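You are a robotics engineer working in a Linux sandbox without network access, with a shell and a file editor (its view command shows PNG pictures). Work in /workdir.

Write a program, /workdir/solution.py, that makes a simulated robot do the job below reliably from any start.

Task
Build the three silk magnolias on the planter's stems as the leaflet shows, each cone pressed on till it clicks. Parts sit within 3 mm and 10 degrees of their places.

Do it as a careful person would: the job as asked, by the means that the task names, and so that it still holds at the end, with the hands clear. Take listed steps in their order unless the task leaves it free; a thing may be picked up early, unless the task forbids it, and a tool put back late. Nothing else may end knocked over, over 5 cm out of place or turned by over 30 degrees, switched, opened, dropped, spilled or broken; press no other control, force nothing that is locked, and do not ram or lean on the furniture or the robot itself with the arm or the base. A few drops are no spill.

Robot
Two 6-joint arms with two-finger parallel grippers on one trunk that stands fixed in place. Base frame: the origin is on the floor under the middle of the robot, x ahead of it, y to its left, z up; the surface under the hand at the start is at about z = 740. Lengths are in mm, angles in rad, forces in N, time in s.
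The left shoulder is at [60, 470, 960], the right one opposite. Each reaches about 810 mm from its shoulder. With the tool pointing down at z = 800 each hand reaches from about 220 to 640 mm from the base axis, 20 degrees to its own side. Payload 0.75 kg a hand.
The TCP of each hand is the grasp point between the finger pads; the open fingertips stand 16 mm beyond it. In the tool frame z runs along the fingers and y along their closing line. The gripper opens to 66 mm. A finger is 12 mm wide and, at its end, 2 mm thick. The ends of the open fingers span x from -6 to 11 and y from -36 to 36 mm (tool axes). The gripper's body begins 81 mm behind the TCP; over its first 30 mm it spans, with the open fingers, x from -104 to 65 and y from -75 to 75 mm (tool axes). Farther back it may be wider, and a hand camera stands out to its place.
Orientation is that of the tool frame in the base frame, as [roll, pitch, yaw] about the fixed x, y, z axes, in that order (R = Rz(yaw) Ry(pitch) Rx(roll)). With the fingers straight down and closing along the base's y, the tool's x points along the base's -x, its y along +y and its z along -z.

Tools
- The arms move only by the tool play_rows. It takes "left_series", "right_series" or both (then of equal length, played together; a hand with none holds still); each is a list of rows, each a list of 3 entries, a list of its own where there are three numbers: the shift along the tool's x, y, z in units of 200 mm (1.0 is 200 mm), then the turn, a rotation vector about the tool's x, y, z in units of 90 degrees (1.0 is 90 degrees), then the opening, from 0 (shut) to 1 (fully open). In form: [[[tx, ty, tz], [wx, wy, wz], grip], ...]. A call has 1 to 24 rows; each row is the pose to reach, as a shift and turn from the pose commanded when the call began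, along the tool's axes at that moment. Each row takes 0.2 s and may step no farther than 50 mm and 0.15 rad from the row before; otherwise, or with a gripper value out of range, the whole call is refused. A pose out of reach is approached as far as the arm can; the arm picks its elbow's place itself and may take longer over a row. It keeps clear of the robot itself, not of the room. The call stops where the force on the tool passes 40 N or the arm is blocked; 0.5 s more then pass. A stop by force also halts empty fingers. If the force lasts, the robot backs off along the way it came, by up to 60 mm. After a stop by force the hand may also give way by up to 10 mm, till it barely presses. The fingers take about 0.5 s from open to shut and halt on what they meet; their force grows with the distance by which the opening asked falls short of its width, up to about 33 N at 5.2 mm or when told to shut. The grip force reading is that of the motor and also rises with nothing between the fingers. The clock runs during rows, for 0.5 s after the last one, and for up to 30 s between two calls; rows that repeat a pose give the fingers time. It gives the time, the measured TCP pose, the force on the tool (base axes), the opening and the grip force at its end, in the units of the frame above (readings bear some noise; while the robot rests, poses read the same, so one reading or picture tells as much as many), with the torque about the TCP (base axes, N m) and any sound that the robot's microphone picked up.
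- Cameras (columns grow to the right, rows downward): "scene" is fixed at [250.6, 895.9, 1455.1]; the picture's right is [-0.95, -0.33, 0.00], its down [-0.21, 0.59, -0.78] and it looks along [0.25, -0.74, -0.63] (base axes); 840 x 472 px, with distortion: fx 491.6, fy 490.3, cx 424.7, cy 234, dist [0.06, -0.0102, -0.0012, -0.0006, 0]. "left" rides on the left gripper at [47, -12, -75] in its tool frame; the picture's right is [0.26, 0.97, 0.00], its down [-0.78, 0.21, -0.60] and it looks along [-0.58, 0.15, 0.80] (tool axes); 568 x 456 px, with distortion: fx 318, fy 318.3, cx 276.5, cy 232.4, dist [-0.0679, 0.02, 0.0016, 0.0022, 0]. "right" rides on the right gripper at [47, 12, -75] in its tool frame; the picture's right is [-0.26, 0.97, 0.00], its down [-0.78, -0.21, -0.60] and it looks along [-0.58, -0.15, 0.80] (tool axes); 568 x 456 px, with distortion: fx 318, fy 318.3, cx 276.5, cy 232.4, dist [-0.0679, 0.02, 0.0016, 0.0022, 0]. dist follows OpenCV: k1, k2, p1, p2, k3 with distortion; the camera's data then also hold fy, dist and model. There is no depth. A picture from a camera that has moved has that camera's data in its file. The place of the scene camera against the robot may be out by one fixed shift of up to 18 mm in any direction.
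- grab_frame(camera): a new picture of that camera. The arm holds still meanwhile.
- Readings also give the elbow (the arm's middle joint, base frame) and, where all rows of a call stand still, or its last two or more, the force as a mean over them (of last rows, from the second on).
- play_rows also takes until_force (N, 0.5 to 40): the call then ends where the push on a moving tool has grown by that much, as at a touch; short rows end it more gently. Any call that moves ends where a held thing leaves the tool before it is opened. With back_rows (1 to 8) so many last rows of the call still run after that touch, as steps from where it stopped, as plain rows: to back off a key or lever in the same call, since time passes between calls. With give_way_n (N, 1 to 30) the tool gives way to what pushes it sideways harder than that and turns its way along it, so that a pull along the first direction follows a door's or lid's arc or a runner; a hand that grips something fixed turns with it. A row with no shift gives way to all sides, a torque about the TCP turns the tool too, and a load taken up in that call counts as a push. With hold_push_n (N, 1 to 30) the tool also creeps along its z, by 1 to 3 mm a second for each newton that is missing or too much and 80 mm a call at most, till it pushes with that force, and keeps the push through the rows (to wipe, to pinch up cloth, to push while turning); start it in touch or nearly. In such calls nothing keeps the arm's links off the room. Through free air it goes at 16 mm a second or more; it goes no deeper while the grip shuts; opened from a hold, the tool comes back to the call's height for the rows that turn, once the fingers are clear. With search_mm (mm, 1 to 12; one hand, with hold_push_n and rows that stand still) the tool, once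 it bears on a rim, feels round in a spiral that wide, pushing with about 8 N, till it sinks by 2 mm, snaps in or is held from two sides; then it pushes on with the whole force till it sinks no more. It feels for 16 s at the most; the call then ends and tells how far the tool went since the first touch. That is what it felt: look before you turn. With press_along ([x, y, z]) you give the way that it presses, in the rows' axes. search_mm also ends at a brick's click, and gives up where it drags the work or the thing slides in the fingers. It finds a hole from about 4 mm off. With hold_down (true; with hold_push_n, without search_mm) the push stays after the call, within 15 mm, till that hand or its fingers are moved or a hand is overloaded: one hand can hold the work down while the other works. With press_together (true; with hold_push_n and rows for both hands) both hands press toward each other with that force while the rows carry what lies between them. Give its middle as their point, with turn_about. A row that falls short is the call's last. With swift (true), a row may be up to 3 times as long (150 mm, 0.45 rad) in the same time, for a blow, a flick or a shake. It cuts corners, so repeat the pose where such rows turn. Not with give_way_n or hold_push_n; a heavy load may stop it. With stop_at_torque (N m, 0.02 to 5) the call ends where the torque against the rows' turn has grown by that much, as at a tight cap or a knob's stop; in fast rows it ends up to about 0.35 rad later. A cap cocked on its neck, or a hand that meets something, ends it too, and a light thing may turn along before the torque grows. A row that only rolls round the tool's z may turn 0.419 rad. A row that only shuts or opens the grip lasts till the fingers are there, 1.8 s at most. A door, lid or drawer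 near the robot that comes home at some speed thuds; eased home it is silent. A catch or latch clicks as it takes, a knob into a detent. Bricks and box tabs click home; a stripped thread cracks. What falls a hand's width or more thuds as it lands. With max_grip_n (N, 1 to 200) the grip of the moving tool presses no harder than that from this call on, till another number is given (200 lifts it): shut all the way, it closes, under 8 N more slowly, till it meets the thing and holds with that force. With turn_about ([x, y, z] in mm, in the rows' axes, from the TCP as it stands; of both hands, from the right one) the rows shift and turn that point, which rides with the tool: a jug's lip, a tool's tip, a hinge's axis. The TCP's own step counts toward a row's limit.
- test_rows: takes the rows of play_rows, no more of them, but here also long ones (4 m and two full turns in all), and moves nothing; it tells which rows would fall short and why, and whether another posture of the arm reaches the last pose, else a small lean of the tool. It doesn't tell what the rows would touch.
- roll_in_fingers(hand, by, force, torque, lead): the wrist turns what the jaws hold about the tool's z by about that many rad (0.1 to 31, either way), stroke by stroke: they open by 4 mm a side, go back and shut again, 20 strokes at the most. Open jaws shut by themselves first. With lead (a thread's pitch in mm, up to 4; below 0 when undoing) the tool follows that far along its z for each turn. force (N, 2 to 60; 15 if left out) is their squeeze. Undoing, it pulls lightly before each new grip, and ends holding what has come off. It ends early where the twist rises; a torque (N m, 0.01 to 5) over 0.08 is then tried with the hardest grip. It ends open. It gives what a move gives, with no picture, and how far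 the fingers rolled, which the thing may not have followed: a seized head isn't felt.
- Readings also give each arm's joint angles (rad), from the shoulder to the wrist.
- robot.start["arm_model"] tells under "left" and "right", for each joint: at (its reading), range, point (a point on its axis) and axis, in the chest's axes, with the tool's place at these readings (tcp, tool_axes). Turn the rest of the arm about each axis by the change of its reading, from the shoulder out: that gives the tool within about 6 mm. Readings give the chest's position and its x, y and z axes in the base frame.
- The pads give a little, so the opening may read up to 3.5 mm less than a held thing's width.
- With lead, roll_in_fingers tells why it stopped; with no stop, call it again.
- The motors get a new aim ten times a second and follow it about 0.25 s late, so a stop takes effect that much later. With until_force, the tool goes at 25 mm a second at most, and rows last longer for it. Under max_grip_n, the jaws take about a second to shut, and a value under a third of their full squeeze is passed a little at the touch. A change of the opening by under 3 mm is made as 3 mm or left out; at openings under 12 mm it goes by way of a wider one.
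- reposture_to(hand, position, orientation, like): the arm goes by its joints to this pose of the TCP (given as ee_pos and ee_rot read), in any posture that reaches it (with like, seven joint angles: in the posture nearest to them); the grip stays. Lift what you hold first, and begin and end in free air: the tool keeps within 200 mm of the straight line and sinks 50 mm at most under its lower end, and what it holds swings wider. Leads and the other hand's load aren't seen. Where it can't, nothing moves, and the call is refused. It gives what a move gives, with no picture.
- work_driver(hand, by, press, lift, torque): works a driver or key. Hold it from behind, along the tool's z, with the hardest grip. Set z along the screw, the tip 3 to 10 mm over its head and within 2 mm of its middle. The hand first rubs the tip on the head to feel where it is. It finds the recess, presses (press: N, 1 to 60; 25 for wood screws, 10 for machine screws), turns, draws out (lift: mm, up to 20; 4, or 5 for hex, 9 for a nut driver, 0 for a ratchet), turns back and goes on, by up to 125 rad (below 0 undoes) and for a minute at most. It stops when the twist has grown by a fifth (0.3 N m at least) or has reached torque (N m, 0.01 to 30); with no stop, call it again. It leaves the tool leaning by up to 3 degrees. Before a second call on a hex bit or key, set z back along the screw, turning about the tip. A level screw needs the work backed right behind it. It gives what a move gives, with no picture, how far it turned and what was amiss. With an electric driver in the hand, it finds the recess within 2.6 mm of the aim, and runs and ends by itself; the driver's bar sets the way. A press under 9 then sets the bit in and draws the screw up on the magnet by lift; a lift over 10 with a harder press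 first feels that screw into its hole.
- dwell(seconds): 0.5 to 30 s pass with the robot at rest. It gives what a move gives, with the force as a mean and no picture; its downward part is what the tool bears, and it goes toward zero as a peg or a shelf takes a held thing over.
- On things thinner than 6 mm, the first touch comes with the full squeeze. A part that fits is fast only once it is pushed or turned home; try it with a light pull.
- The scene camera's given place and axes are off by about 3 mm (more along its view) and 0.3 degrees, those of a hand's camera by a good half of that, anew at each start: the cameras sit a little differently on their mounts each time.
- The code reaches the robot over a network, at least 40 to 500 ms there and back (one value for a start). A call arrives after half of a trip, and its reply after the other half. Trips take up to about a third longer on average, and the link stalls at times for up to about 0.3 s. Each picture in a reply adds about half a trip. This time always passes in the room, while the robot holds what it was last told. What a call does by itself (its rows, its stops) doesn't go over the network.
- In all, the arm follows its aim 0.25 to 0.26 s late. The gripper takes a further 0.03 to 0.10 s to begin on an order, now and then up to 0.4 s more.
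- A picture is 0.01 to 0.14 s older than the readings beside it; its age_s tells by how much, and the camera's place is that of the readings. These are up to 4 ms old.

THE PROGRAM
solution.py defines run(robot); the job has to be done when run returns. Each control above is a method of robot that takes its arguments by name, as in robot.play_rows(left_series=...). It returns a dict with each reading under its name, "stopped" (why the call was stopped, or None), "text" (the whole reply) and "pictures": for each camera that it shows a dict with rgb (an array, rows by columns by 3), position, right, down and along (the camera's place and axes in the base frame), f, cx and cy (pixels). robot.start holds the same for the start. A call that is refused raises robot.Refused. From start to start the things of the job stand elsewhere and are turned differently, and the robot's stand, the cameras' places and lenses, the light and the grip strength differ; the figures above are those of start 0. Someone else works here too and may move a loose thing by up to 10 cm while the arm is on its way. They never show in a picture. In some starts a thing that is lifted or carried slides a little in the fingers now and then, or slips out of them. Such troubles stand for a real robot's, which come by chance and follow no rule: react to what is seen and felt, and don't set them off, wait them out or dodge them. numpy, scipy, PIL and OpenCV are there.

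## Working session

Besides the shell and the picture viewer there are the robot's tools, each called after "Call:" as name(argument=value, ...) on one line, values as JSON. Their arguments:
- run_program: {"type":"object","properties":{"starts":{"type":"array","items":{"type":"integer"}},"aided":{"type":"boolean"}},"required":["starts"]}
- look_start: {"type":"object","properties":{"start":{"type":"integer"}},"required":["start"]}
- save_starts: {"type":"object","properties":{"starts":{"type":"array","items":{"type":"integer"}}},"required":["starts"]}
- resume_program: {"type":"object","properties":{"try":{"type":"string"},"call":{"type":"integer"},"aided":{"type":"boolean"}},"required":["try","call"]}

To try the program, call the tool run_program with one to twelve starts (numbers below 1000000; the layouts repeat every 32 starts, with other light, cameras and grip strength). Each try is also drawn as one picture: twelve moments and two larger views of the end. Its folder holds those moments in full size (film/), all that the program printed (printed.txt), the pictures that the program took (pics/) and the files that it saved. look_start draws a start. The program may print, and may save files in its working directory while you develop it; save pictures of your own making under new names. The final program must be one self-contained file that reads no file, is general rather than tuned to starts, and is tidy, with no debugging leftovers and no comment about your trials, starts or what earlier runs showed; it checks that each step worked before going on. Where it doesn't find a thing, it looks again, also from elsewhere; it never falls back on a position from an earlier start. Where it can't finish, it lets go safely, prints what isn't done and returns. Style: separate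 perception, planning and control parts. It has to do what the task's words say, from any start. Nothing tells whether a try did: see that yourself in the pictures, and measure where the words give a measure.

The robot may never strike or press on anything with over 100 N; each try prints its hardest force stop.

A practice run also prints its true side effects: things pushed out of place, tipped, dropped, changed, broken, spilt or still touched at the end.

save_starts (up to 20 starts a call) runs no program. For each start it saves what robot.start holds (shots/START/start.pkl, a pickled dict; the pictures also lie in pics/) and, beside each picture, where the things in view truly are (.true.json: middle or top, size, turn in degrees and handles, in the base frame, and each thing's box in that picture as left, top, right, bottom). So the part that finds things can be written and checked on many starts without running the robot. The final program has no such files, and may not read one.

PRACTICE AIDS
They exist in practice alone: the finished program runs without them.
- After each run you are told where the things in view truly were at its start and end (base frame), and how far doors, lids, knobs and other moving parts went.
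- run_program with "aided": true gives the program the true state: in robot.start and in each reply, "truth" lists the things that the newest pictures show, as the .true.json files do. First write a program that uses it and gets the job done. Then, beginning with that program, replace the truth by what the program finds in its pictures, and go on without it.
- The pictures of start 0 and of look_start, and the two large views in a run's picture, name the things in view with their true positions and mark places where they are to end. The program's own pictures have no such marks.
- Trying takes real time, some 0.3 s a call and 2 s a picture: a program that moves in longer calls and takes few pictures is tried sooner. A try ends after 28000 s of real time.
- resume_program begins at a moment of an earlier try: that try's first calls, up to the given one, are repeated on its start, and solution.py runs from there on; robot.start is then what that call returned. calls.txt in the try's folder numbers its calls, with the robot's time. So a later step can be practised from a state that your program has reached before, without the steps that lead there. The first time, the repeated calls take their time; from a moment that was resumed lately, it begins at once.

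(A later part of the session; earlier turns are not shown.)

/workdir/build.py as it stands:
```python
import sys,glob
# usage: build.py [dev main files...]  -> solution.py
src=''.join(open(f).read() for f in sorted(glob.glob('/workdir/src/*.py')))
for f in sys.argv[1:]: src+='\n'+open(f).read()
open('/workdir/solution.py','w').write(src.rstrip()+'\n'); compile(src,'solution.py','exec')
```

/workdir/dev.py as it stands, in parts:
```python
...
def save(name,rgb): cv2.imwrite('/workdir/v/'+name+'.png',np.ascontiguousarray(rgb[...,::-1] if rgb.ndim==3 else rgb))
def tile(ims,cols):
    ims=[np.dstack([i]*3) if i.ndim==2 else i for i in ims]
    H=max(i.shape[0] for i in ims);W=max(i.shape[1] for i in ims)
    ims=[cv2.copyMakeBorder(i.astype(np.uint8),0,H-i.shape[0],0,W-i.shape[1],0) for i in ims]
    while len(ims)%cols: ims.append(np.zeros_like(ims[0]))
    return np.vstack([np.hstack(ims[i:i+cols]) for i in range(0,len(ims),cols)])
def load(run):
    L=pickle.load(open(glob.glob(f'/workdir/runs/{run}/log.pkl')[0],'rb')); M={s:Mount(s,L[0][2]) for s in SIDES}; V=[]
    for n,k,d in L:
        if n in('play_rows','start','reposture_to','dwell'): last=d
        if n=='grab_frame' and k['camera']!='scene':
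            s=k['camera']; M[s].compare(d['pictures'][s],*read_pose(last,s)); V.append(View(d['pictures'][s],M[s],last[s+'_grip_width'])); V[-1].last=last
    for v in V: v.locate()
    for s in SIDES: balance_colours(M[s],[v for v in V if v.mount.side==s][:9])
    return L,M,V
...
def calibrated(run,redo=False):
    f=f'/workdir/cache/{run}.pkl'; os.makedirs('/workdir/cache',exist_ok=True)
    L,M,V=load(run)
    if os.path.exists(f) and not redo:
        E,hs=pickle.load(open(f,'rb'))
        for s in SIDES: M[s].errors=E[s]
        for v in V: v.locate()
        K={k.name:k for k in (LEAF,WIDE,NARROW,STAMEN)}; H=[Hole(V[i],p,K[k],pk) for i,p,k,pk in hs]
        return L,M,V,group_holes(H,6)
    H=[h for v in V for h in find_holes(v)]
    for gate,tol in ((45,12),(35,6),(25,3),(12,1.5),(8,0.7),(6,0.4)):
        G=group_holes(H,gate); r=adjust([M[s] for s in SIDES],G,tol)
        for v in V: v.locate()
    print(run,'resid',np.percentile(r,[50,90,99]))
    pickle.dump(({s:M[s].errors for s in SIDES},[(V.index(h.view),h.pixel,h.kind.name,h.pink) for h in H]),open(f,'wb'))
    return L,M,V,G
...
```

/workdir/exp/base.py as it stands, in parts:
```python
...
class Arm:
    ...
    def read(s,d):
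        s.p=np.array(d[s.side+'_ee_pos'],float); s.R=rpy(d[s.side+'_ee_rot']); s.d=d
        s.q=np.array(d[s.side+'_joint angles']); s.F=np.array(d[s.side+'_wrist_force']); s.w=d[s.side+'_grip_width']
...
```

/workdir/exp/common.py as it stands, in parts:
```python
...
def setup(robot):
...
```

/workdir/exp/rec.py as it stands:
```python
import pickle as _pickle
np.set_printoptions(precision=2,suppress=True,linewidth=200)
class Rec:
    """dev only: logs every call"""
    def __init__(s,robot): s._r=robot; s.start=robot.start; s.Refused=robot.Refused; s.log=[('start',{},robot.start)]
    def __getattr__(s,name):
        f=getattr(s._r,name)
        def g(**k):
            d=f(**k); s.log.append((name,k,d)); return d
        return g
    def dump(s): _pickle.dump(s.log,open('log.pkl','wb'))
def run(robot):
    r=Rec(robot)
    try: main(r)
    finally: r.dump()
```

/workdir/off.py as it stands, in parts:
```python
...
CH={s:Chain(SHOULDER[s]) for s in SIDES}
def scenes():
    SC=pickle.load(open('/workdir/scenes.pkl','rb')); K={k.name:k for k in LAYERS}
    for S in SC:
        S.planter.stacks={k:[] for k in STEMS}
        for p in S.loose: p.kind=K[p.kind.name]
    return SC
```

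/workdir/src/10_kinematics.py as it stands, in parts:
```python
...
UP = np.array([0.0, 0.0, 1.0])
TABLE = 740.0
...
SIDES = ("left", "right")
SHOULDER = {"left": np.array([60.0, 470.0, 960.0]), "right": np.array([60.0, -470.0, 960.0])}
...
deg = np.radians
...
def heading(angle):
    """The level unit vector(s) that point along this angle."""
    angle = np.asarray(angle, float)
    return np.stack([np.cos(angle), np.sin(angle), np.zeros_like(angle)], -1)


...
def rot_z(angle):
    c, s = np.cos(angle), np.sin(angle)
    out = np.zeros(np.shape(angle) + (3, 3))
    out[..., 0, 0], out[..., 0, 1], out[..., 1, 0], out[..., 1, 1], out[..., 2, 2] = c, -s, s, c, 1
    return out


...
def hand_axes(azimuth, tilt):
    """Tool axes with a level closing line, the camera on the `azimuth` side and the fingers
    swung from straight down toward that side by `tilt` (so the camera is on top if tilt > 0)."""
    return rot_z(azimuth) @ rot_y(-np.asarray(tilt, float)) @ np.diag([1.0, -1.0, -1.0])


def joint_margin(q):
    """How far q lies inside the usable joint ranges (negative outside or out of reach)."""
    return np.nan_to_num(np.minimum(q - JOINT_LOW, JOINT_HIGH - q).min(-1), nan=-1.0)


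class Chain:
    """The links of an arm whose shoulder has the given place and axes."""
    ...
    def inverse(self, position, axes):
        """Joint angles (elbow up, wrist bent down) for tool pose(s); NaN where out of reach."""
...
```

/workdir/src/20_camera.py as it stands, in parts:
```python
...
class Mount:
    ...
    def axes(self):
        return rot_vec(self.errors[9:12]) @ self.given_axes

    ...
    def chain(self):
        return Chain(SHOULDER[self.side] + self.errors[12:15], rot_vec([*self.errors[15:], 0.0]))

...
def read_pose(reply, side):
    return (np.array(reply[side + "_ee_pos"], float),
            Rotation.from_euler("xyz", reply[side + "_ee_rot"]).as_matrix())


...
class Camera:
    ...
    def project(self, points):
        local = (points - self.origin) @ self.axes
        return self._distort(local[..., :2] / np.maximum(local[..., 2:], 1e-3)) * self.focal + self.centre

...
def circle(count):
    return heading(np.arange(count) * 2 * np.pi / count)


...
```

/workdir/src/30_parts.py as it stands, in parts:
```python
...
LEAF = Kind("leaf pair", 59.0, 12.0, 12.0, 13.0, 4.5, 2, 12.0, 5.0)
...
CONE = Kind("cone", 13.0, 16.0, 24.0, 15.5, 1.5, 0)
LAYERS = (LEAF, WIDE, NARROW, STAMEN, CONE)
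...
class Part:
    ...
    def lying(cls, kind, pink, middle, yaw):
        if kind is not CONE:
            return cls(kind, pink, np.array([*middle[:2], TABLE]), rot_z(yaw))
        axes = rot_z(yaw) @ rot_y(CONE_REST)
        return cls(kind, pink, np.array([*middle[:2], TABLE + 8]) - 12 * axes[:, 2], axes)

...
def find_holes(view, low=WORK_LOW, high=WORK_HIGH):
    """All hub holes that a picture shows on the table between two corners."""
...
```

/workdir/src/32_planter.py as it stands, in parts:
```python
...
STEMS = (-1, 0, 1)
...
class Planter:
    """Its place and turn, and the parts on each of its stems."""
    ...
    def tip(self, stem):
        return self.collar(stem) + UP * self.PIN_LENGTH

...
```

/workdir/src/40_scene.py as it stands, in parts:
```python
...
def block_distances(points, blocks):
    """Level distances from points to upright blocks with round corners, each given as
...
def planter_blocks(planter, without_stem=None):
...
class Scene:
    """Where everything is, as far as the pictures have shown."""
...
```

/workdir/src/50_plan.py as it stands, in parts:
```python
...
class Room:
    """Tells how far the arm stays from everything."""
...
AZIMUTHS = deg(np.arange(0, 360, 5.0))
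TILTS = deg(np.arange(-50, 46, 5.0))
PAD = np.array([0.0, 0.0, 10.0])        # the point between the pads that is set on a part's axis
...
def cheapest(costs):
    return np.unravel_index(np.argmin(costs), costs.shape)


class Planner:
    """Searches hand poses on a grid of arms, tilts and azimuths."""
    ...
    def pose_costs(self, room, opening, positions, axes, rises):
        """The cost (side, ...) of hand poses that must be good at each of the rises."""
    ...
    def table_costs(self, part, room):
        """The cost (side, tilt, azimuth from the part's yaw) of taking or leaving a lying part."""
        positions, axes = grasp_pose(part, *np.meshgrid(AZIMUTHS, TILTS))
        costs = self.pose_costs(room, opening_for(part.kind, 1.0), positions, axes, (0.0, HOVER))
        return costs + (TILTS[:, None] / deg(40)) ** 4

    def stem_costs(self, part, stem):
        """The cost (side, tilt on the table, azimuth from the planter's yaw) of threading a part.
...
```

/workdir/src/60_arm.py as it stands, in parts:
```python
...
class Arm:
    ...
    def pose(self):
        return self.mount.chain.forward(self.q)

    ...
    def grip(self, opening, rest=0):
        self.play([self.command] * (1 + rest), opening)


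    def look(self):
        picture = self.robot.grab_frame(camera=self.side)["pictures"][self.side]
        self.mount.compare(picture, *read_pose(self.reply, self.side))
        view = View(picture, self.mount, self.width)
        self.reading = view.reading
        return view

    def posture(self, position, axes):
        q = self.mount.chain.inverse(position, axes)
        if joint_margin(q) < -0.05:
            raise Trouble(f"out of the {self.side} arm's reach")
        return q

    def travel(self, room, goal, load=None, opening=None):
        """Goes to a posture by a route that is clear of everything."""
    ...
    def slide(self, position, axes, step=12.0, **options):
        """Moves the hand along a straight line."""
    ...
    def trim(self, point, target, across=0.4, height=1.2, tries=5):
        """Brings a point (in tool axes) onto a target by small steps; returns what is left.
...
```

View /workdir/v/c.png

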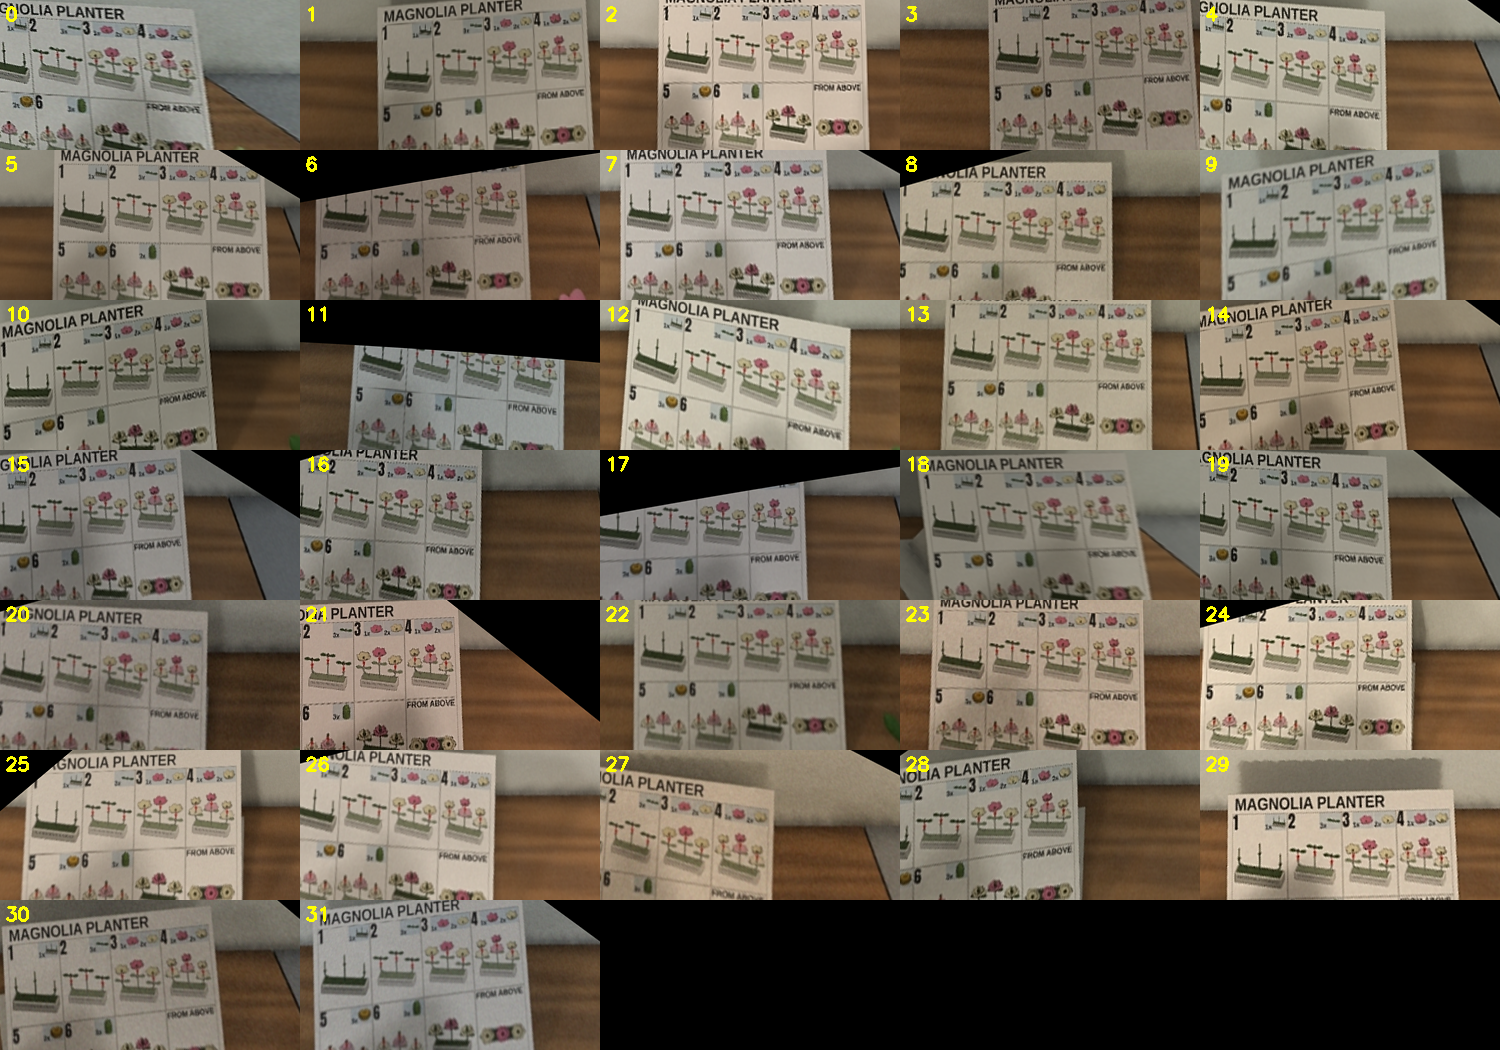

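```bash
cd /workdir; for d in runs/*; do echo $d $(ls $d/pics 2>/dev/null | wc -l); done | head -40; cat exp/e2.py | head -30; cat exp/e3.py
```

```text
runs/003_start1 6
runs/004_start0 36
runs/005_start27 24
runs/006_start27 6
runs/007_start27 92
runs/008_start27 94
runs/009_start27 70
runs/010_start27 70
runs/011_start0 12
runs/011_start1 12
runs/011_start2 12
runs/011_start3 12
runs/011_start4 12
runs/011_start5 12
runs/012_start0 66
runs/012_start13 72
runs/012_start19 78
runs/012_start5 74
runs/013_start1 70
runs/013_start25 168
runs/013_start27 180
runs/013_start7 168
def run(robot):
    log=[('start',None,None,None,robot.start)]
    L=Arm(robot,'left',log); Rr=Arm(robot,'right',log)
    L.go([380,330,1080],tool(-20,30))
    Rr.go([450,-150,1000],tool(35,30))
    for p,R in [([630,-20,850],tool(35,50)),([655,-5,830],tool(30,55))]:
        print(ik('right',p,R)); Rr.go(p,R); Rr.pic()
    Rr.go([500,-150,900],tool(35,45))
    Rr.go([380,-80,940],tool(50,50)); Rr.pic()
    Rr.go([420,5,935],tool(50,55)); Rr.pic()
    Rr.go([350,-150,1000],tool(40,30))
    for p,R in [([600,330,1060],tool(-15,45)),([730,270,930],tool(-15,40)),([720,150,950],tool(-25,50)),([680,120,870],tool(-30,50))]:
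        print(ik('left',p,R))
        if p[2]<900: continue
        L.go(p,R); L.pic()
    L.go([600,330,1060],tool(-15,45))
    L.go([330,400,1000],tool(-25,50))
    L.go([400,330,935],tool(-25,55)); L.pic()
    L.go([425,320,935],tool(-25,55)); L.pic()
    pickle.dump(log,open('log.pkl','wb'))
def run(robot):
    log=[('start',None,None,None,robot.start)]
    L=Arm(robot,'left',log)
    p=np.array([500,330,1030.]);R=tool(-20,40)
    d=robot.reposture_to(hand='left',position=list(p),orientation=list(Rot.from_matrix(R).as_euler('xyz')))
    print(d['text']); L.read(d); L.cp=p; L.cR=R
    q0=ik('left',p,R)
    for j in range(6):
        out=[]
        for a in [0,5,10,15,20,25,30,35,40,35,30,25,20,15,10,5,0,-5,-10,-15,-20,-25,-30,30,-30,0]:
            q=q0.copy();q[j]+=a/1000
            L.go(*fk('left',q),quiet=True)
            out.append(np.r_[a,(ik('left',L.p,L.R)-q0)*1000])
        print('joint',j); print(np.round(np.array(out).T).astype(int))
    for i in range(3):
        d=robot.dwell(seconds=2); L.read(d); print((ik('left',L.p,L.R)-q0)*1000)
    pickle.dump(log,open('log.pkl','wb'))
```

```bash
cd /workdir; ls runs/005_start27/pics/*.png; python3 - <<'E'
exec(open('dev.py').read())
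fs=sorted(glob.glob('runs/005_start27/pics/*.png'))
ims=[cv2.imread(f)[...,::-1] for f in fs if 'scene' not in f]
save('c',tile([cv2.resize(i,None,fx=.6,fy=.6) for i in ims],4))
E
```

```text
runs/005_start27/pics/000_left.png
runs/005_start27/pics/000_right.png
runs/005_start27/pics/000_scene.png
runs/005_start27/pics/005_right.png
runs/005_start27/pics/007_right.png
runs/005_start27/pics/011_right.png
runs/005_start27/pics/013_right.png
runs/005_start27/pics/017_left.png
runs/005_start27/pics/019_left.png
runs/005_start27/pics/021_left.png
runs/005_start27/pics/026_left.png
runs/005_start27/pics/029_left.png
```

View /workdir/v/c.png

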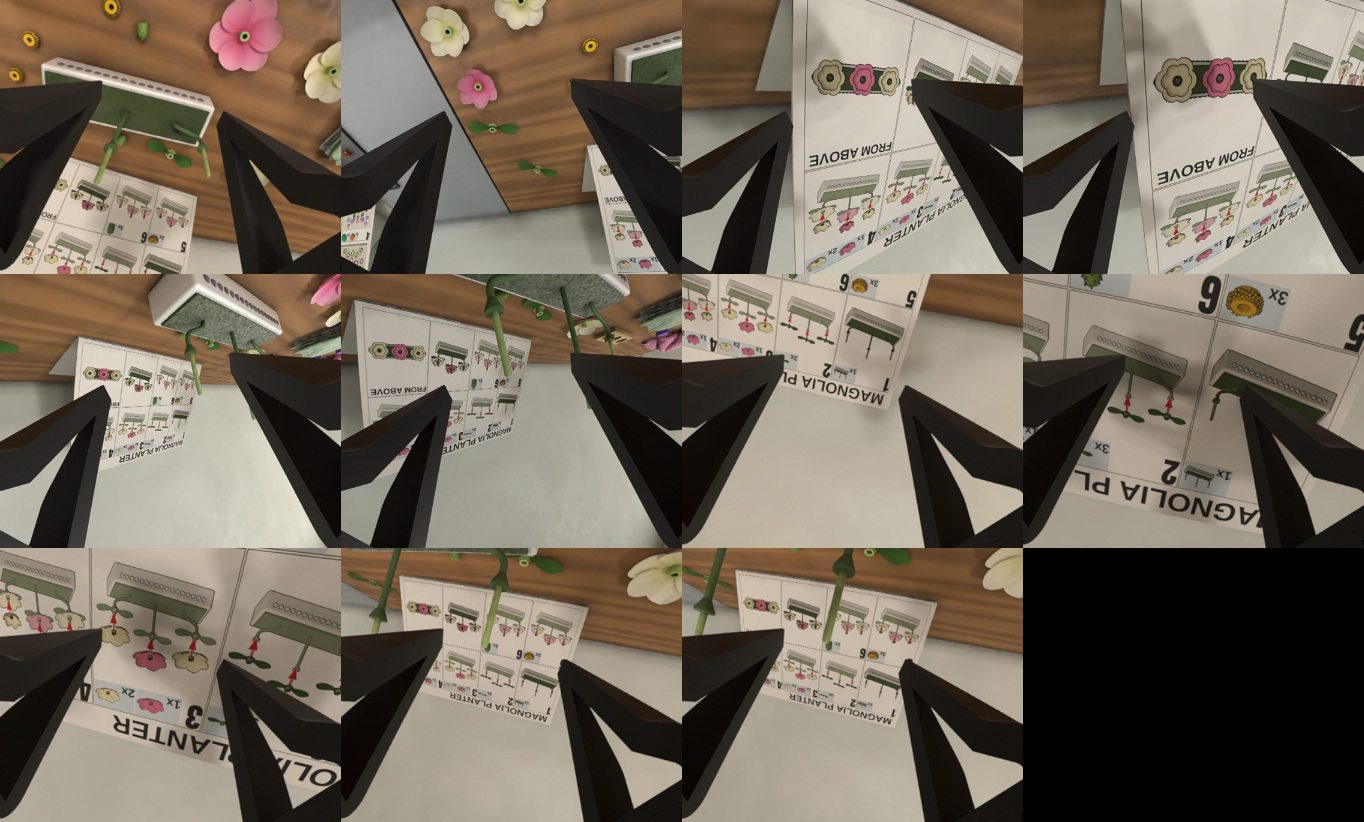

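```bash
cd /workdir; python3 - <<'E'
exec(open('dev.py').read())
a=cv2.imread('runs/005_start27/pics/007_right.png')[...,::-1][80:190,200:420]
b=cv2.imread('runs/005_start27/pics/005_right.png')[...,::-1][80:190,190:410]
save('c',tile([cv2.resize(i,None,fx=5,fy=5,interpolation=cv2.INTER_CUBIC) for i in (a,b)],1))
E
```

```text
(no output)
```

View /workdir/v/c.png

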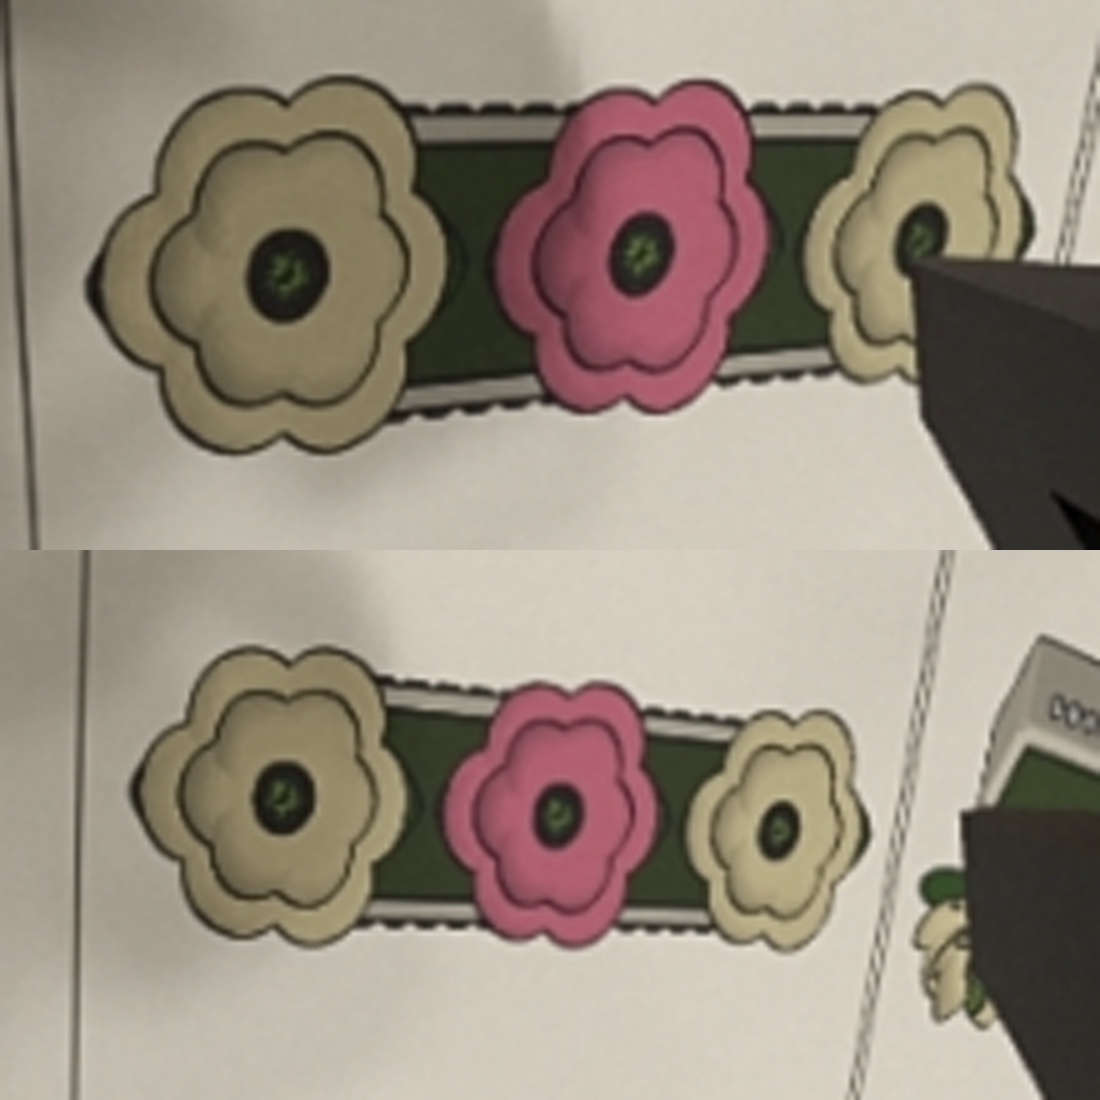

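```bash
cd /workdir
cat > draw.py <<'E'
exec(open('off.py').read())
import warnings; warnings.simplefilter('ignore')
def draw(S,label='',col=None,sc=.42,extra=None):
    W,H=int(1140*sc),int(620*sc); a=np.full((H,W,3),255,np.uint8)
    px=lambda p:(int((620-p[1])*sc),int((850-p[0])*sc))
    g=S.ground; m=np.where(g.level,255,np.where(g.height>TABLE+30,120,215)).astype(np.uint8)[::-1,::-1]; a[:]=cv2.resize(m,(W,H),interpolation=cv2.INTER_NEAREST)[...,None]
    def pl(P,c,t):
        q=[np.r_[P.pose[:2],0]+rot_z(P.pose[2])@[140*i,42.5*j,0] for i,j in((1,1),(1,-1),(-1,-1),(-1,1))]
        cv2.polylines(a,[np.array([px(p) for p in q])],True,c,t)
        for st in STEMS: cv2.circle(a,px(P.tip(st)),3,(col or {}).get(st,c),-1)
    pl(S.planter,(0,0,0),2)
    for P in extra or []: pl(P,(0,0,255),1)
    for p in S.loose:
        c=(col or {}).get(p,(0,150,0))
        if p.kind is LEAF: cv2.ellipse(a,px(p.middle),(int(16*sc),int(59*sc)),-np.degrees(p.yaw),0,360,c,2)
        elif p.kind is CONE: cv2.arrowedLine(a,px(p.origin),px(p.origin+p.axes[:,2]*30),c,2,tipLength=.5)
        else: cv2.circle(a,px(p.middle),int(p.kind.radius*sc),c,-1 if p.pink else 2)
    cv2.putText(a,label,(3,16),0,.55,(0,0,0),2); return a
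E
cat > t.py <<'E'
exec(open('draw.py').read())
SC=scenes(); ims=[]
for s,S in enumerate(SC):
    P=Planner(S,CH); col={}; bad=False
    E=Scene(); E.planter=S.planter; E.ground=S.ground
    for p in S.loose:
        if np.isinf(P.table_costs(p,Room(S,p)).min()):
            col[p]=(255,0,0) if np.isinf(P.table_costs(p,Room(E,p)).min()) else (255,160,0); bad=True
    for st in STEMS:
        if any(np.isinf(Planner(E,CH).stem_costs(Part.lying(k,False,np.zeros(3),0),st).min()) for k in LAYERS): col[st]=(255,0,0); bad=True
    if bad: ims.append(draw(S,str(s),col))
save('c',tile(ims,4)); print(len(ims))
E
time python3 t.py
```

```text
8
real	0m59.788s
user	0m57.882s
sys	0m2.031s
```

View /workdir/v/c.png

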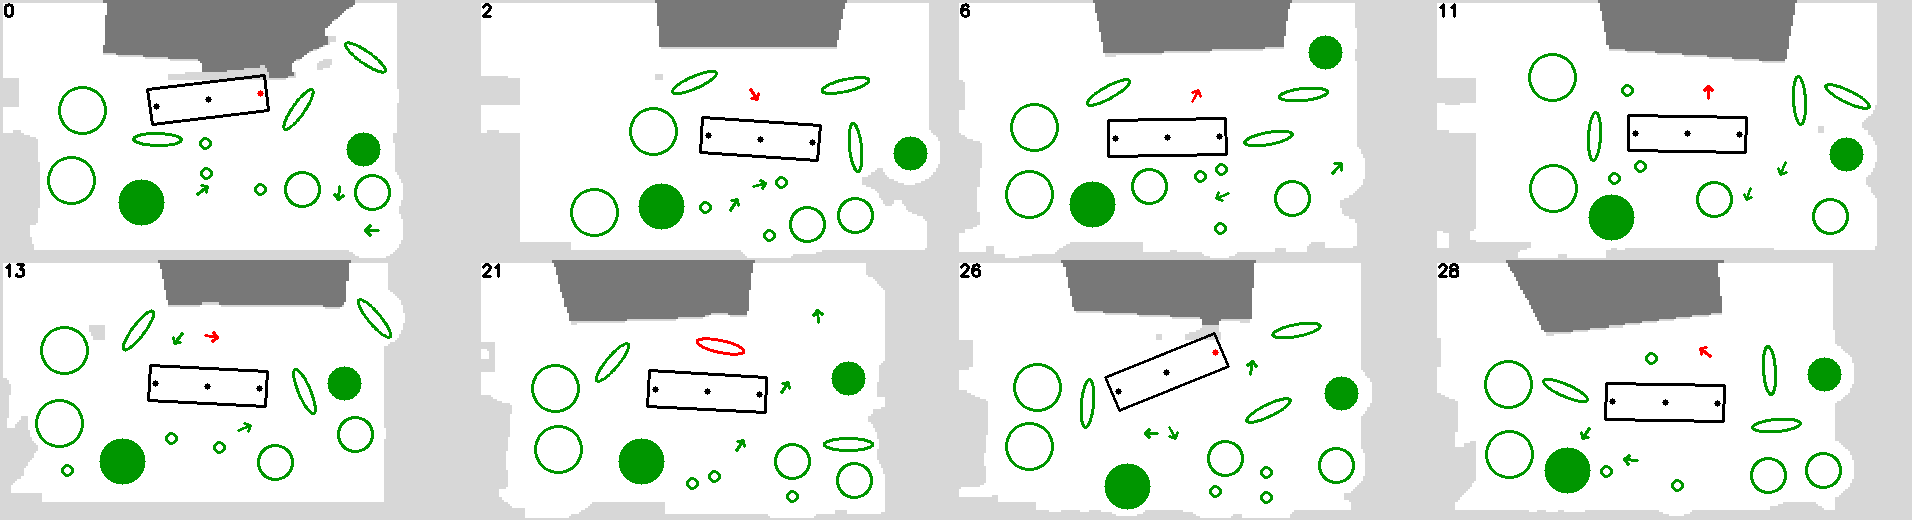

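```bash
cd /workdir; cat > exp/e10.py <<'E'
def main(robot):
    arms,S,P=setup(robot); pl=S.planter
    az,ti=np.meshgrid(AZIMUTHS,TILTS); ax=hand_axes(az,ti); pt=pl.tip(0)-UP*12
    c=P.pose_costs(Room(S,None,0),16,pt-ax@PAD,ax,(0,35))+((ti-deg(25))/deg(15))**2
    c=np.maximum(c,np.maximum(np.roll(c,4,2),np.roll(c,-4,2)))
    b=cheapest(c); A=arms[SIDES[b[0]]]; ax=ax[b[1:]]; print(A.side,np.degrees([az[b[1:]],ti[b[1:]]]),c[b])
    def rep(tag):
        T=[t for t in A.reply.get('truth',[]) if t['name']=='stem planter']
        print(tag,A.pose[0]+A.pose[1]@PAD-pt,A.width,A.reply[A.side+'_wrist_force'],A.reply.get('heard'),[(t['centre'],t['yaw'],t['tilt']) for t in T])
    A.travel(Room(S),A.posture(pt-ax@PAD+UP*35,ax),opening=30); A.look(); rep('hover')
    A.slide(pt-ax@PAD,ax,step=6,opening=16); A.trim(PAD,pt,.7,2,3); A.look(); rep('at')
    A.grip(0,rest=2); A.look(); rep('shut')
    for dz in (4,8,12,16,20):
        A.slide(pt-ax@PAD+UP*dz,ax,step=3,free=False); A.look(); rep('up%d'%dz)
    R=rot_z(deg(15)); d=np.array([-12,0,0.])
    A.slide(pt+d-R@ax@PAD+UP*20,R@ax,step=2,free=False); A.look(); rep('moved')
    for dz in (12,8,4,0):
        A.slide(pt+d-R@ax@PAD+UP*dz,R@ax,step=3,free=False); A.look(); rep('down%d'%dz)
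    A.grip(16); rep('open'); A.slide(pt+d-R@ax@PAD+UP*35,R@ax); A.look(); rep('away')
    A.slide(pt+d-R@ax@PAD,R@ax,step=6); A.grip(0,rest=2)
    A.slide(pt+d-R@ax@PAD+UP*20,R@ax,step=3,free=False)
    best=None
    for a in np.arange(0,360,15):
        for yw in (-20,0,20):
            e=70*heading(deg(a)); q=Planter(pl.pose+[*e[:2],deg(yw)]); g=block_distances(np.array([p.middle for p in S.loose]),planter_blocks(q)[:1])[:,0]-[p.kind.radius for p in S.loose]
            if e[0]<20 and joint_margin(A.mount.chain.inverse(pt+e-rot_z(deg(yw))@ax@PAD,rot_z(deg(yw))@ax))>0 and (best is None or g.min()>best[0]): best=g.min(),e,yw
    print(best); _,d,yw=best; R=rot_z(deg(yw))
    A.slide(pt+d-R@ax@PAD+UP*20,R@ax,step=4,free=False); A.look(); rep('far')
    A.slide(pt+d-R@ax@PAD,R@ax,step=3,free=False); rep('down'); A.grip(16); A.slide(pt+d-R@ax@PAD+UP*35,R@ax); A.look(); rep('away')
E
python3 build.py exp/rec.py exp/common.py exp/e10.py
```

```text
(no output)
```

Call:
run_program(starts=[2,11,26], aided=true)

```text
start 2: the program ran to its end; ended at 139 s after 83 calls; force stops 0; side effects: none; picture: runs/014_start2/film.png
truly, at the start (base frame, mm): stem planter middle [519.0, -52.0, 847.0], turned -94.0 degrees; leaf pair middle [654.0, 104.0, 746.0], turned -66.0 degrees; wide petal ring middle [344.0, 343.0, 751.0], turned -84.0 degrees; narrow petal ring middle [336.0, -279.0, 756.0], turned -61.0 degrees; stamen ring middle [416.0, -102.0, 745.0], turned -79.0 degrees; leaf pair middle [498.0, -279.0, 746.0], turned 6.0 degrees; wide petal ring middle [358.0, 182.0, 751.0], turned -57.0 degrees; narrow petal ring middle [484.0, -410.0, 756.0], turned -114.0 degrees; stamen ring middle [289.0, -74.0, 745.0], turned 174.0 degrees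; leaf pair middle [647.0, -254.0, 746.0], turned 103.0 degrees; wide petal ring middle [537.0, 202.0, 751.0], turned -172.0 degrees; narrow petal ring middle [316.0, -165.0, 756.0], turned 78.0 degrees; stamen ring middle [355.0, 78.0, 745.0], turned -78.0 degrees; flower cone middle [628.0, -35.0, 748.0], turned -147.0 degrees; flower cone middle [360.0, 12.0, 748.0], turned -30.0 degrees; flower cone middle [409.0, -47.0, 748.0], turned -73.0 degrees
truly, at the end (base frame, mm): stem planter middle [515.0, -59.0, 847.0], turned -95.0 degrees; leaf pair middle [654.0, 104.0, 746.0], turned -66.0 degrees; wide petal ring middle [344.0, 343.0, 751.0], turned -84.0 degrees; narrow petal ring middle [336.0, -279.0, 756.0], turned -61.0 degrees; stamen ring middle [416.0, -102.0, 745.0], turned -79.0 degrees; leaf pair middle [498.0, -279.0, 746.0], turned 6.0 degrees; wide petal ring middle [358.0, 182.0, 751.0], turned -57.0 degrees; narrow petal ring middle [484.0, -410.0, 756.0], turned -114.0 degrees; stamen ring middle [289.0, -74.0, 745.0], turned 174.0 degrees; leaf pair middle [647.0, -254.0, 746.0], turned 103.0 degrees; wide petal ring middle [537.0, 202.0, 751.0], turned -172.0 degrees; narrow petal ring middle [316.0, -165.0, 756.0], turned 78.0 degrees; stamen ring middle [355.0, 78.0, 745.0], turned -78.0 degrees; flower cone middle [628.0, -35.0, 748.0], turned -147.0 degrees; flower cone middle [360.0, 12.0, 748.0], turned -30.0 degrees; flower cone middle [409.0, -47.0, 748.0], turned -73.0 degrees
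parts 15 resid [0.1  0.23]
right [10. 35.] 0.7515306308308745
hover [-0.13  0.19 38.89] 30.0 [1.1, 0.9, 3.1] None [([519.0, -52.0, 847.0], -94.0, 0)]
at [-0.48  0.02 -2.68] 16.0 [-7.6, -7.9, 0.2] None [([519.0, -52.0, 847.0], -94.0, 0)]
shut [-0.43 -0.18 -2.72] 5.6 [-5.6, -5.8, 2.9] None [([519.0, -52.0, 847.0], -94.0, 0)]
up4 [-0.86 -0.08 -2.67] 5.6 [7.6, 10.0, -9.9] None [([519.0, -52.0, 847.0], -94.0, 0)]
up8 [-4.91  0.14 -1.78] 5.6 [-4.3, -4.7, -15.8] None [([517.0, -52.0, 848.0], -94.0, 1)]
up12 [-6.18 -0.58 -1.47] 5.6 [1.4, 2.9, -16.3] None [([515.0, -53.0, 848.0], -94.0, 1)]
up16 [-6.45 -2.41 -1.66] 5.6 [-5.9, -5.9, -17.3] None [([515.0, -55.0, 848.0], -94.0, 1)]
up20 [-7.11 -3.98 -0.17] 5.6 [-9.5, -10.6, -20.6] None [([514.0, -58.0, 849.0], -95.0, 1)]
moved [-8.27 -6.72 -1.82] 5.7 [19.4, 20.4, -8.3] None [([513.0, -59.0, 848.0], -95.0, 1)]
down12 [-8.84 -6.78 -1.51] 5.7 [17.0, 15.5, -6.7] None [([513.0, -59.0, 848.0], -95.0, 1)]
down8 [-8.7  -6.69 -1.55] 5.7 [11.2, 10.0, -9.9] None [([513.0, -59.0, 848.0], -95.0, 1)]
down4 [-7.04 -6.88 -1.76] 5.7 [13.4, 12.6, -5.5] None [([514.0, -59.0, 848.0], -95.0, 0)]
down0 [-5.79 -7.21 -2.06] 5.7 [12.0, 10.3, -2.7] None [([514.0, -59.0, 847.0], -95.0, 0)]
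open [-8.95 -3.23 -1.2 ] 16.0 [10.2, 10.8, -0.9] None [([515.0, -59.0, 847.0], -95.0, 0)]
away [-14.38   2.    35.31] 15.7 [0.4, 1.1, -5.6] None [([515.0, -59.0, 847.0], -95.0, 0)]
(np.float64(15.074600219726562), array([-35.  ,  60.62,   0.  ]), 20)
far [-34.39  60.96  22.45] 0.0 [-10.5, -14.3, -3.6] None [([515.0, -59.0, 847.0], -95.0, 0)]
down [-34.7   61.92   2.4 ] 0.0 [0.8, 2.4, 4.5] None [([515.0, -59.0, 847.0], -95.0, 0)]
away [-36.01  61.8   35.74] 16.0 [1.0, 1.3, -5.8] None [([515.0, -59.0, 847.0], -95.0, 0)]

start 11: the program crashed; ended at 77 s after 58 calls; force stops 0; side effects: mg planter is still touched; picture: runs/014_start11/film.png
truly, at the start (base frame, mm): stem planter middle [531.0, 17.0, 847.0], turned -91.0 degrees; leaf pair middle [524.0, 237.0, 746.0], turned -3.0 degrees; wide petal ring middle [402.0, 335.0, 751.0], turned -85.0 degrees; narrow petal ring middle [335.0, -323.0, 756.0], turned -122.0 degrees; stamen ring middle [635.0, 160.0, 745.0], turned -112.0 degrees; leaf pair middle [610.0, -251.0, 746.0], turned 3.0 degrees; wide petal ring middle [333.0, 198.0, 751.0], turned 79.0 degrees; narrow petal ring middle [481.0, -363.0, 756.0], turned -158.0 degrees; stamen ring middle [425.0, 190.0, 745.0], turned -25.0 degrees; leaf pair middle [621.0, -364.0, 746.0], turned -116.0 degrees; wide petal ring middle [665.0, 338.0, 751.0], turned -73.0 degrees; narrow petal ring middle [375.0, -49.0, 756.0], turned -83.0 degrees; stamen ring middle [453.0, 128.0, 745.0], turned 72.0 degrees; flower cone middle [627.0, -34.0, 748.0], turned 0.0 degrees; flower cone middle [452.0, -213.0, 748.0], turned 155.0 degrees; flower cone middle [391.0, -130.0, 748.0], turned 157.0 degrees
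truly, at the end (base frame, mm): stem planter middle [526.0, 22.0, 848.0], turned -94.0 degrees; leaf pair middle [524.0, 237.0, 746.0], turned -3.0 degrees; wide petal ring middle [402.0, 335.0, 751.0], turned -85.0 degrees; narrow petal ring middle [335.0, -323.0, 756.0], turned -122.0 degrees; stamen ring middle [635.0, 160.0, 745.0], turned -112.0 degrees; leaf pair middle [610.0, -251.0, 746.0], turned 3.0 degrees; wide petal ring middle [333.0, 198.0, 751.0], turned 79.0 degrees; narrow petal ring middle [481.0, -363.0, 756.0], turned -158.0 degrees; stamen ring middle [425.0, 190.0, 745.0], turned -25.0 degrees; leaf pair middle [621.0, -364.0, 746.0], turned -116.0 degrees; wide petal ring middle [665.0, 338.0, 751.0], turned -73.0 degrees; narrow petal ring middle [375.0, -49.0, 756.0], turned -83.0 degrees; stamen ring middle [453.0, 128.0, 745.0], turned 72.0 degrees; flower cone middle [627.0, -34.0, 748.0], turned 0.0 degrees; flower cone middle [452.0, -213.0, 748.0], turned 155.0 degrees; flower cone middle [391.0, -130.0, 748.0], turned 157.0 degrees
parts 15 resid [0.14 0.39]
left [305.  35.] 1.2286744723202765
hover [ 0.93 -2.48 38.89] 30.0 [-10.5, 9.9, -0.2] None [([531.0, 17.0, 847.0], -91.0, 0)]
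at [-0.18  0.13 -1.09] 16.0 [2.4, -3.6, 3.7] None [([531.0, 17.0, 847.0], -91.0, 0)]
shut [-0.1   0.23 -1.29] 5.5 [-4.8, 4.3, 2.2] None [([531.0, 17.0, 847.0], -91.0, 0)]
up4 [-0.37 -0.04 -1.41] 5.5 [-12.0, 10.6, -8.0] None [([531.0, 17.0, 847.0], -91.0, 0)]
up8 [-3.85  0.19 -0.95] 5.5 [-10.5, 7.9, -15.2] None [([529.0, 17.0, 848.0], -91.0, 1)]
up12 [-5.08  0.72 -0.97] 5.5 [-3.5, 2.7, -14.7] None [([526.0, 18.0, 847.0], -93.0, 0)]
up16 [-1.16  1.51  1.33] 5.5 [1.2, -1.6, -14.9] None [([531.0, 18.0, 849.0], -94.0, 0)]
up20 [-4.74  4.6   0.3 ] 5.5 [-7.2, 4.9, -17.8] None [([526.0, 22.0, 848.0], -94.0, 0)]
Traceback (most recent call last):
  File "solution.py", line 1291, in run
    try: main(r)
         ~~~~^^^
  File "solution.py", line 1347, in main
    A.slide(pt+d-R@ax@PAD+UP*20,R@ax,step=2,free=False); A.look(); rep('moved')
    ~~~~~~~^^^^^^^^^^^^^^^^^^^^^^^^^^^^^^^^^^^^^^^^^^^^
  File "solution.py", line 1258, in slide
    raise Trouble(f"out of the {self.side} arm's reach")
<run_path>.Trouble: out of the left arm's reach

start 26: the program ran to its end; ended at 142 s after 82 calls; force stops 0; side effects: none; picture: runs/014_start26/film.png
truly, at the start (base frame, mm): stem planter middle [583.0, 118.0, 847.0], turned 112.0 degrees; leaf pair middle [509.0, 307.0, 746.0], turned -5.0 degrees; wide petal ring middle [406.0, 445.0, 751.0], turned -88.0 degrees; narrow petal ring middle [361.0, -285.0, 756.0], turned 130.0 degrees; stamen ring middle [285.0, -120.0, 745.0], turned 153.0 degrees; leaf pair middle [491.0, -124.0, 746.0], turned -64.0 degrees; wide petal ring middle [310.0, 212.0, 751.0], turned 113.0 degrees; narrow petal ring middle [531.0, -299.0, 756.0], turned -104.0 degrees; stamen ring middle [345.0, -120.0, 745.0], turned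 56.0 degrees; leaf pair middle [681.0, -191.0, 746.0], turned -79.0 degrees; wide petal ring middle [547.0, 425.0, 751.0], turned 151.0 degrees; narrow petal ring middle [378.0, -22.0, 756.0], turned -82.0 degrees; stamen ring middle [300.0, 1.0, 745.0], turned 29.0 degrees; flower cone middle [437.0, 152.0, 748.0], turned 89.0 degrees; flower cone middle [590.0, -83.0, 748.0], turned -6.0 degrees; flower cone middle [441.0, 106.0, 748.0], turned -147.0 degrees
truly, at the end (base frame, mm): stem planter middle [521.0, 107.0, 847.0], turned 94.0 degrees; leaf pair middle [509.0, 307.0, 746.0], turned -5.0 degrees; wide petal ring middle [406.0, 445.0, 751.0], turned -88.0 degrees; narrow petal ring middle [361.0, -285.0, 756.0], turned 130.0 degrees; stamen ring middle [285.0, -120.0, 745.0], turned 153.0 degrees; leaf pair middle [491.0, -124.0, 746.0], turned -64.0 degrees; wide petal ring middle [310.0, 212.0, 751.0], turned 113.0 degrees; narrow petal ring middle [531.0, -299.0, 756.0], turned -104.0 degrees; stamen ring middle [345.0, -120.0, 745.0], turned 56.0 degrees; leaf pair middle [681.0, -191.0, 746.0], turned -79.0 degrees; wide petal ring middle [547.0, 425.0, 751.0], turned 151.0 degrees; narrow petal ring middle [378.0, -22.0, 756.0], turned -82.0 degrees; stamen ring middle [300.0, 1.0, 745.0], turned 29.0 degrees; flower cone middle [437.0, 152.0, 748.0], turned 89.0 degrees; flower cone middle [590.0, -83.0, 748.0], turned -6.0 degrees; flower cone middle [441.0, 106.0, 748.0], turned -147.0 degrees
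parts 15 resid [0.11 0.22]
left [295.  35.] 0.8978745231968428
hover [ 0.92 -0.23 36.54] 30.1 [-12.8, 6.8, -1.6] None [([583.0, 118.0, 847.0], 112.0, 0)]
at [ 0.24 -0.54 -1.66] 16.0 [6.8, -3.2, -2.6] None [([583.0, 118.0, 847.0], 112.0, 0)]
shut [ 0.07 -0.58 -1.19] 5.8 [3.2, -1.8, -0.1] None [([583.0, 118.0, 847.0], 112.0, 0)]
up4 [-3.9   0.05 -0.61] 5.8 [-14.5, 6.5, -9.2] None [([580.0, 118.0, 848.0], 111.0, 0)]
up8 [-4.81  1.48 -0.86] 5.8 [-20.2, 9.8, -10.8] None [([578.0, 120.0, 847.0], 111.0, 0)]
up12 [-2.46  3.05 -0.26] 5.8 [-15.8, 8.9, -11.9] None [([581.0, 121.0, 848.0], 111.0, 0)]
up16 [-3.04  4.04  0.13] 5.8 [-6.1, 2.2, -10.1] None [([579.0, 122.0, 848.0], 111.0, 0)]
up20 [-2.47  3.83  1.05] 5.8 [-1.5, 2.3, -16.3] None [([580.0, 121.0, 849.0], 110.0, 0)]
moved [-12.21  -0.02   0.51] 5.8 [22.0, -14.8, -9.9] None [([573.0, 118.0, 848.0], 109.0, 1)]
down12 [-10.01   0.55   0.29] 5.8 [14.4, -9.3, -9.1] None [([574.0, 118.0, 848.0], 109.0, 1)]
down8 [-9.89  1.01  0.12] 5.8 [11.6, -7.8, -6.7] None [([575.0, 119.0, 848.0], 109.0, 1)]
down4 [-9.2   1.04 -0.17] 5.8 [17.3, -9.5, -4.5] None [([575.0, 119.0, 848.0], 109.0, 0)]
down0 [-8.56  1.17 -0.23] 5.8 [17.5, -10.7, -0.3] None [([575.0, 119.0, 847.0], 109.0, 0)]
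open [-10.18  -0.09  -0.33] 15.7 [10.4, -6.9, -1.5] None [([575.0, 119.0, 847.0], 109.0, 0)]
away [-9.83 -0.56 32.86] 15.7 [1.6, -0.7, -5.4] None [([575.0, 119.0, 847.0], 109.0, 0)]
(np.float64(9.172256469726562), array([-67.61, -18.12,   0.  ]), -20)
far [-62.75  -7.34   0.92] 5.8 [-8.9, 6.3, -13.4] None [([521.0, 107.0, 847.0], 94.0, 0)]
down [-61.46  -7.59   0.87] 5.8 [7.8, -0.1, 3.3] None [([521.0, 107.0, 847.0], 94.0, 0)]
away [-66.34 -19.73  34.97] 15.8 [4.6, -3.3, -4.9] None [([521.0, 107.0, 847.0], 94.0, 0)]
```

```bash
cd /workdir
cat > t.py <<'E'
exec(open('dev.py').read())
R=[]
for f in sorted(glob.glob('runs/01[234]*/log.pkl')):
    L=pickle.load(open(f,'rb'))
    for n,k,d in L:
        if n=='play_rows':
            s='left' if 'left_series' in k else 'right'
            if d[s+'_grip_width']<8 or 14<d[s+'_grip_width']<15: continue
            q=Chain(SHOULDER[s]).inverse(*read_pose(d,s)); R.append([*q,np.linalg.norm(d[s+'_wrist_force'])])
R=np.array(R)
for a,b in zip((.3,.5,.6,.7,.8,.9,1,1.2,1.5),(.5,.6,.7,.8,.9,1,1.2,1.5,3)):
    m=(R[:,2]>a)&(R[:,2]<=b)
    if m.any(): print(a,b,m.sum(),np.percentile(R[m,6],[50,90,100]),R[m,1].max())
E
python3 t.py
```

```text
0.3 0.5 1 [23.5 23.5 23.5] 0.9604001183816665
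0.5 0.6 7 [19.56 22.33 22.43] 0.8878763021166314
0.6 0.7 38 [16.64 21.75 26.37] 0.8427201738886183
0.7 0.8 38 [13.44 21.4  24.13] 1.0935209078010157
0.8 0.9 72 [16.82 22.72 24.83] 0.8403939873287933
0.9 1 54 [15.56 20.34 31.6 ] 0.854232654902193
1 1.2 104 [ 7.6  16.04 21.23] 0.9523123318781901
1.2 1.5 208 [ 7.19 14.38 17.27] 0.9264657705447791
1.5 3 132 [ 7.97 10.05 14.63] 0.7509477040395031
```

```bash
cd /workdir; python3 - <<'E'
import re
s=open('dev.py').read()
s=s.replace("H=[h for v in V for h in find_holes(v)]\n    for gate","H=[h for v in V[:18] for h in find_holes(v)]\n    for gate")
s=s.replace("V[-1].last=last","V[-1].last=last; V[-1].index=i; V[-1].truth=d.get('truth')").replace("for n,k,d in L:\n        if n in(","for i,(n,k,d) in enumerate(L):\n        if n in(")
open('dev.py','w').write(s)
E
cat > t.py <<'E'
exec(open('dev.py').read())
ims=[]
for r in ('7','25','27'):
    L,M,V,G=calibrated('013_start'+r)
    N={int(l.split()[0]):l.split()[1] for l in open(f'runs/013_start{r}/notes.txt')}
    for v in V:
        if N.get(v.index) in('lifted,','lifted','over','trimmed'):
            c=v.camera.project(v.hand[0]+v.hand[1]@[0,0,6.]).astype(int)
            a=np.array(v.picture['rgb'])[c[1]-45:c[1]+45,c[0]-45:c[0]+45].astype(float); a=255*(a/255)**.55
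            a=cv2.resize(a.astype(np.uint8),None,fx=2,fy=2,interpolation=cv2.INTER_CUBIC); cv2.putText(a,r+':'+str(v.index),(3,14),0,.5,(255,0,0),1); ims.append(a)
save('c',tile(ims,9))
E
python3 t.py
```

```text
013_start7 resid [0.12 0.24 0.6 ]
013_start25 resid [0.1  0.18 0.33]
013_start27 resid [0.15 0.28 0.44]
```

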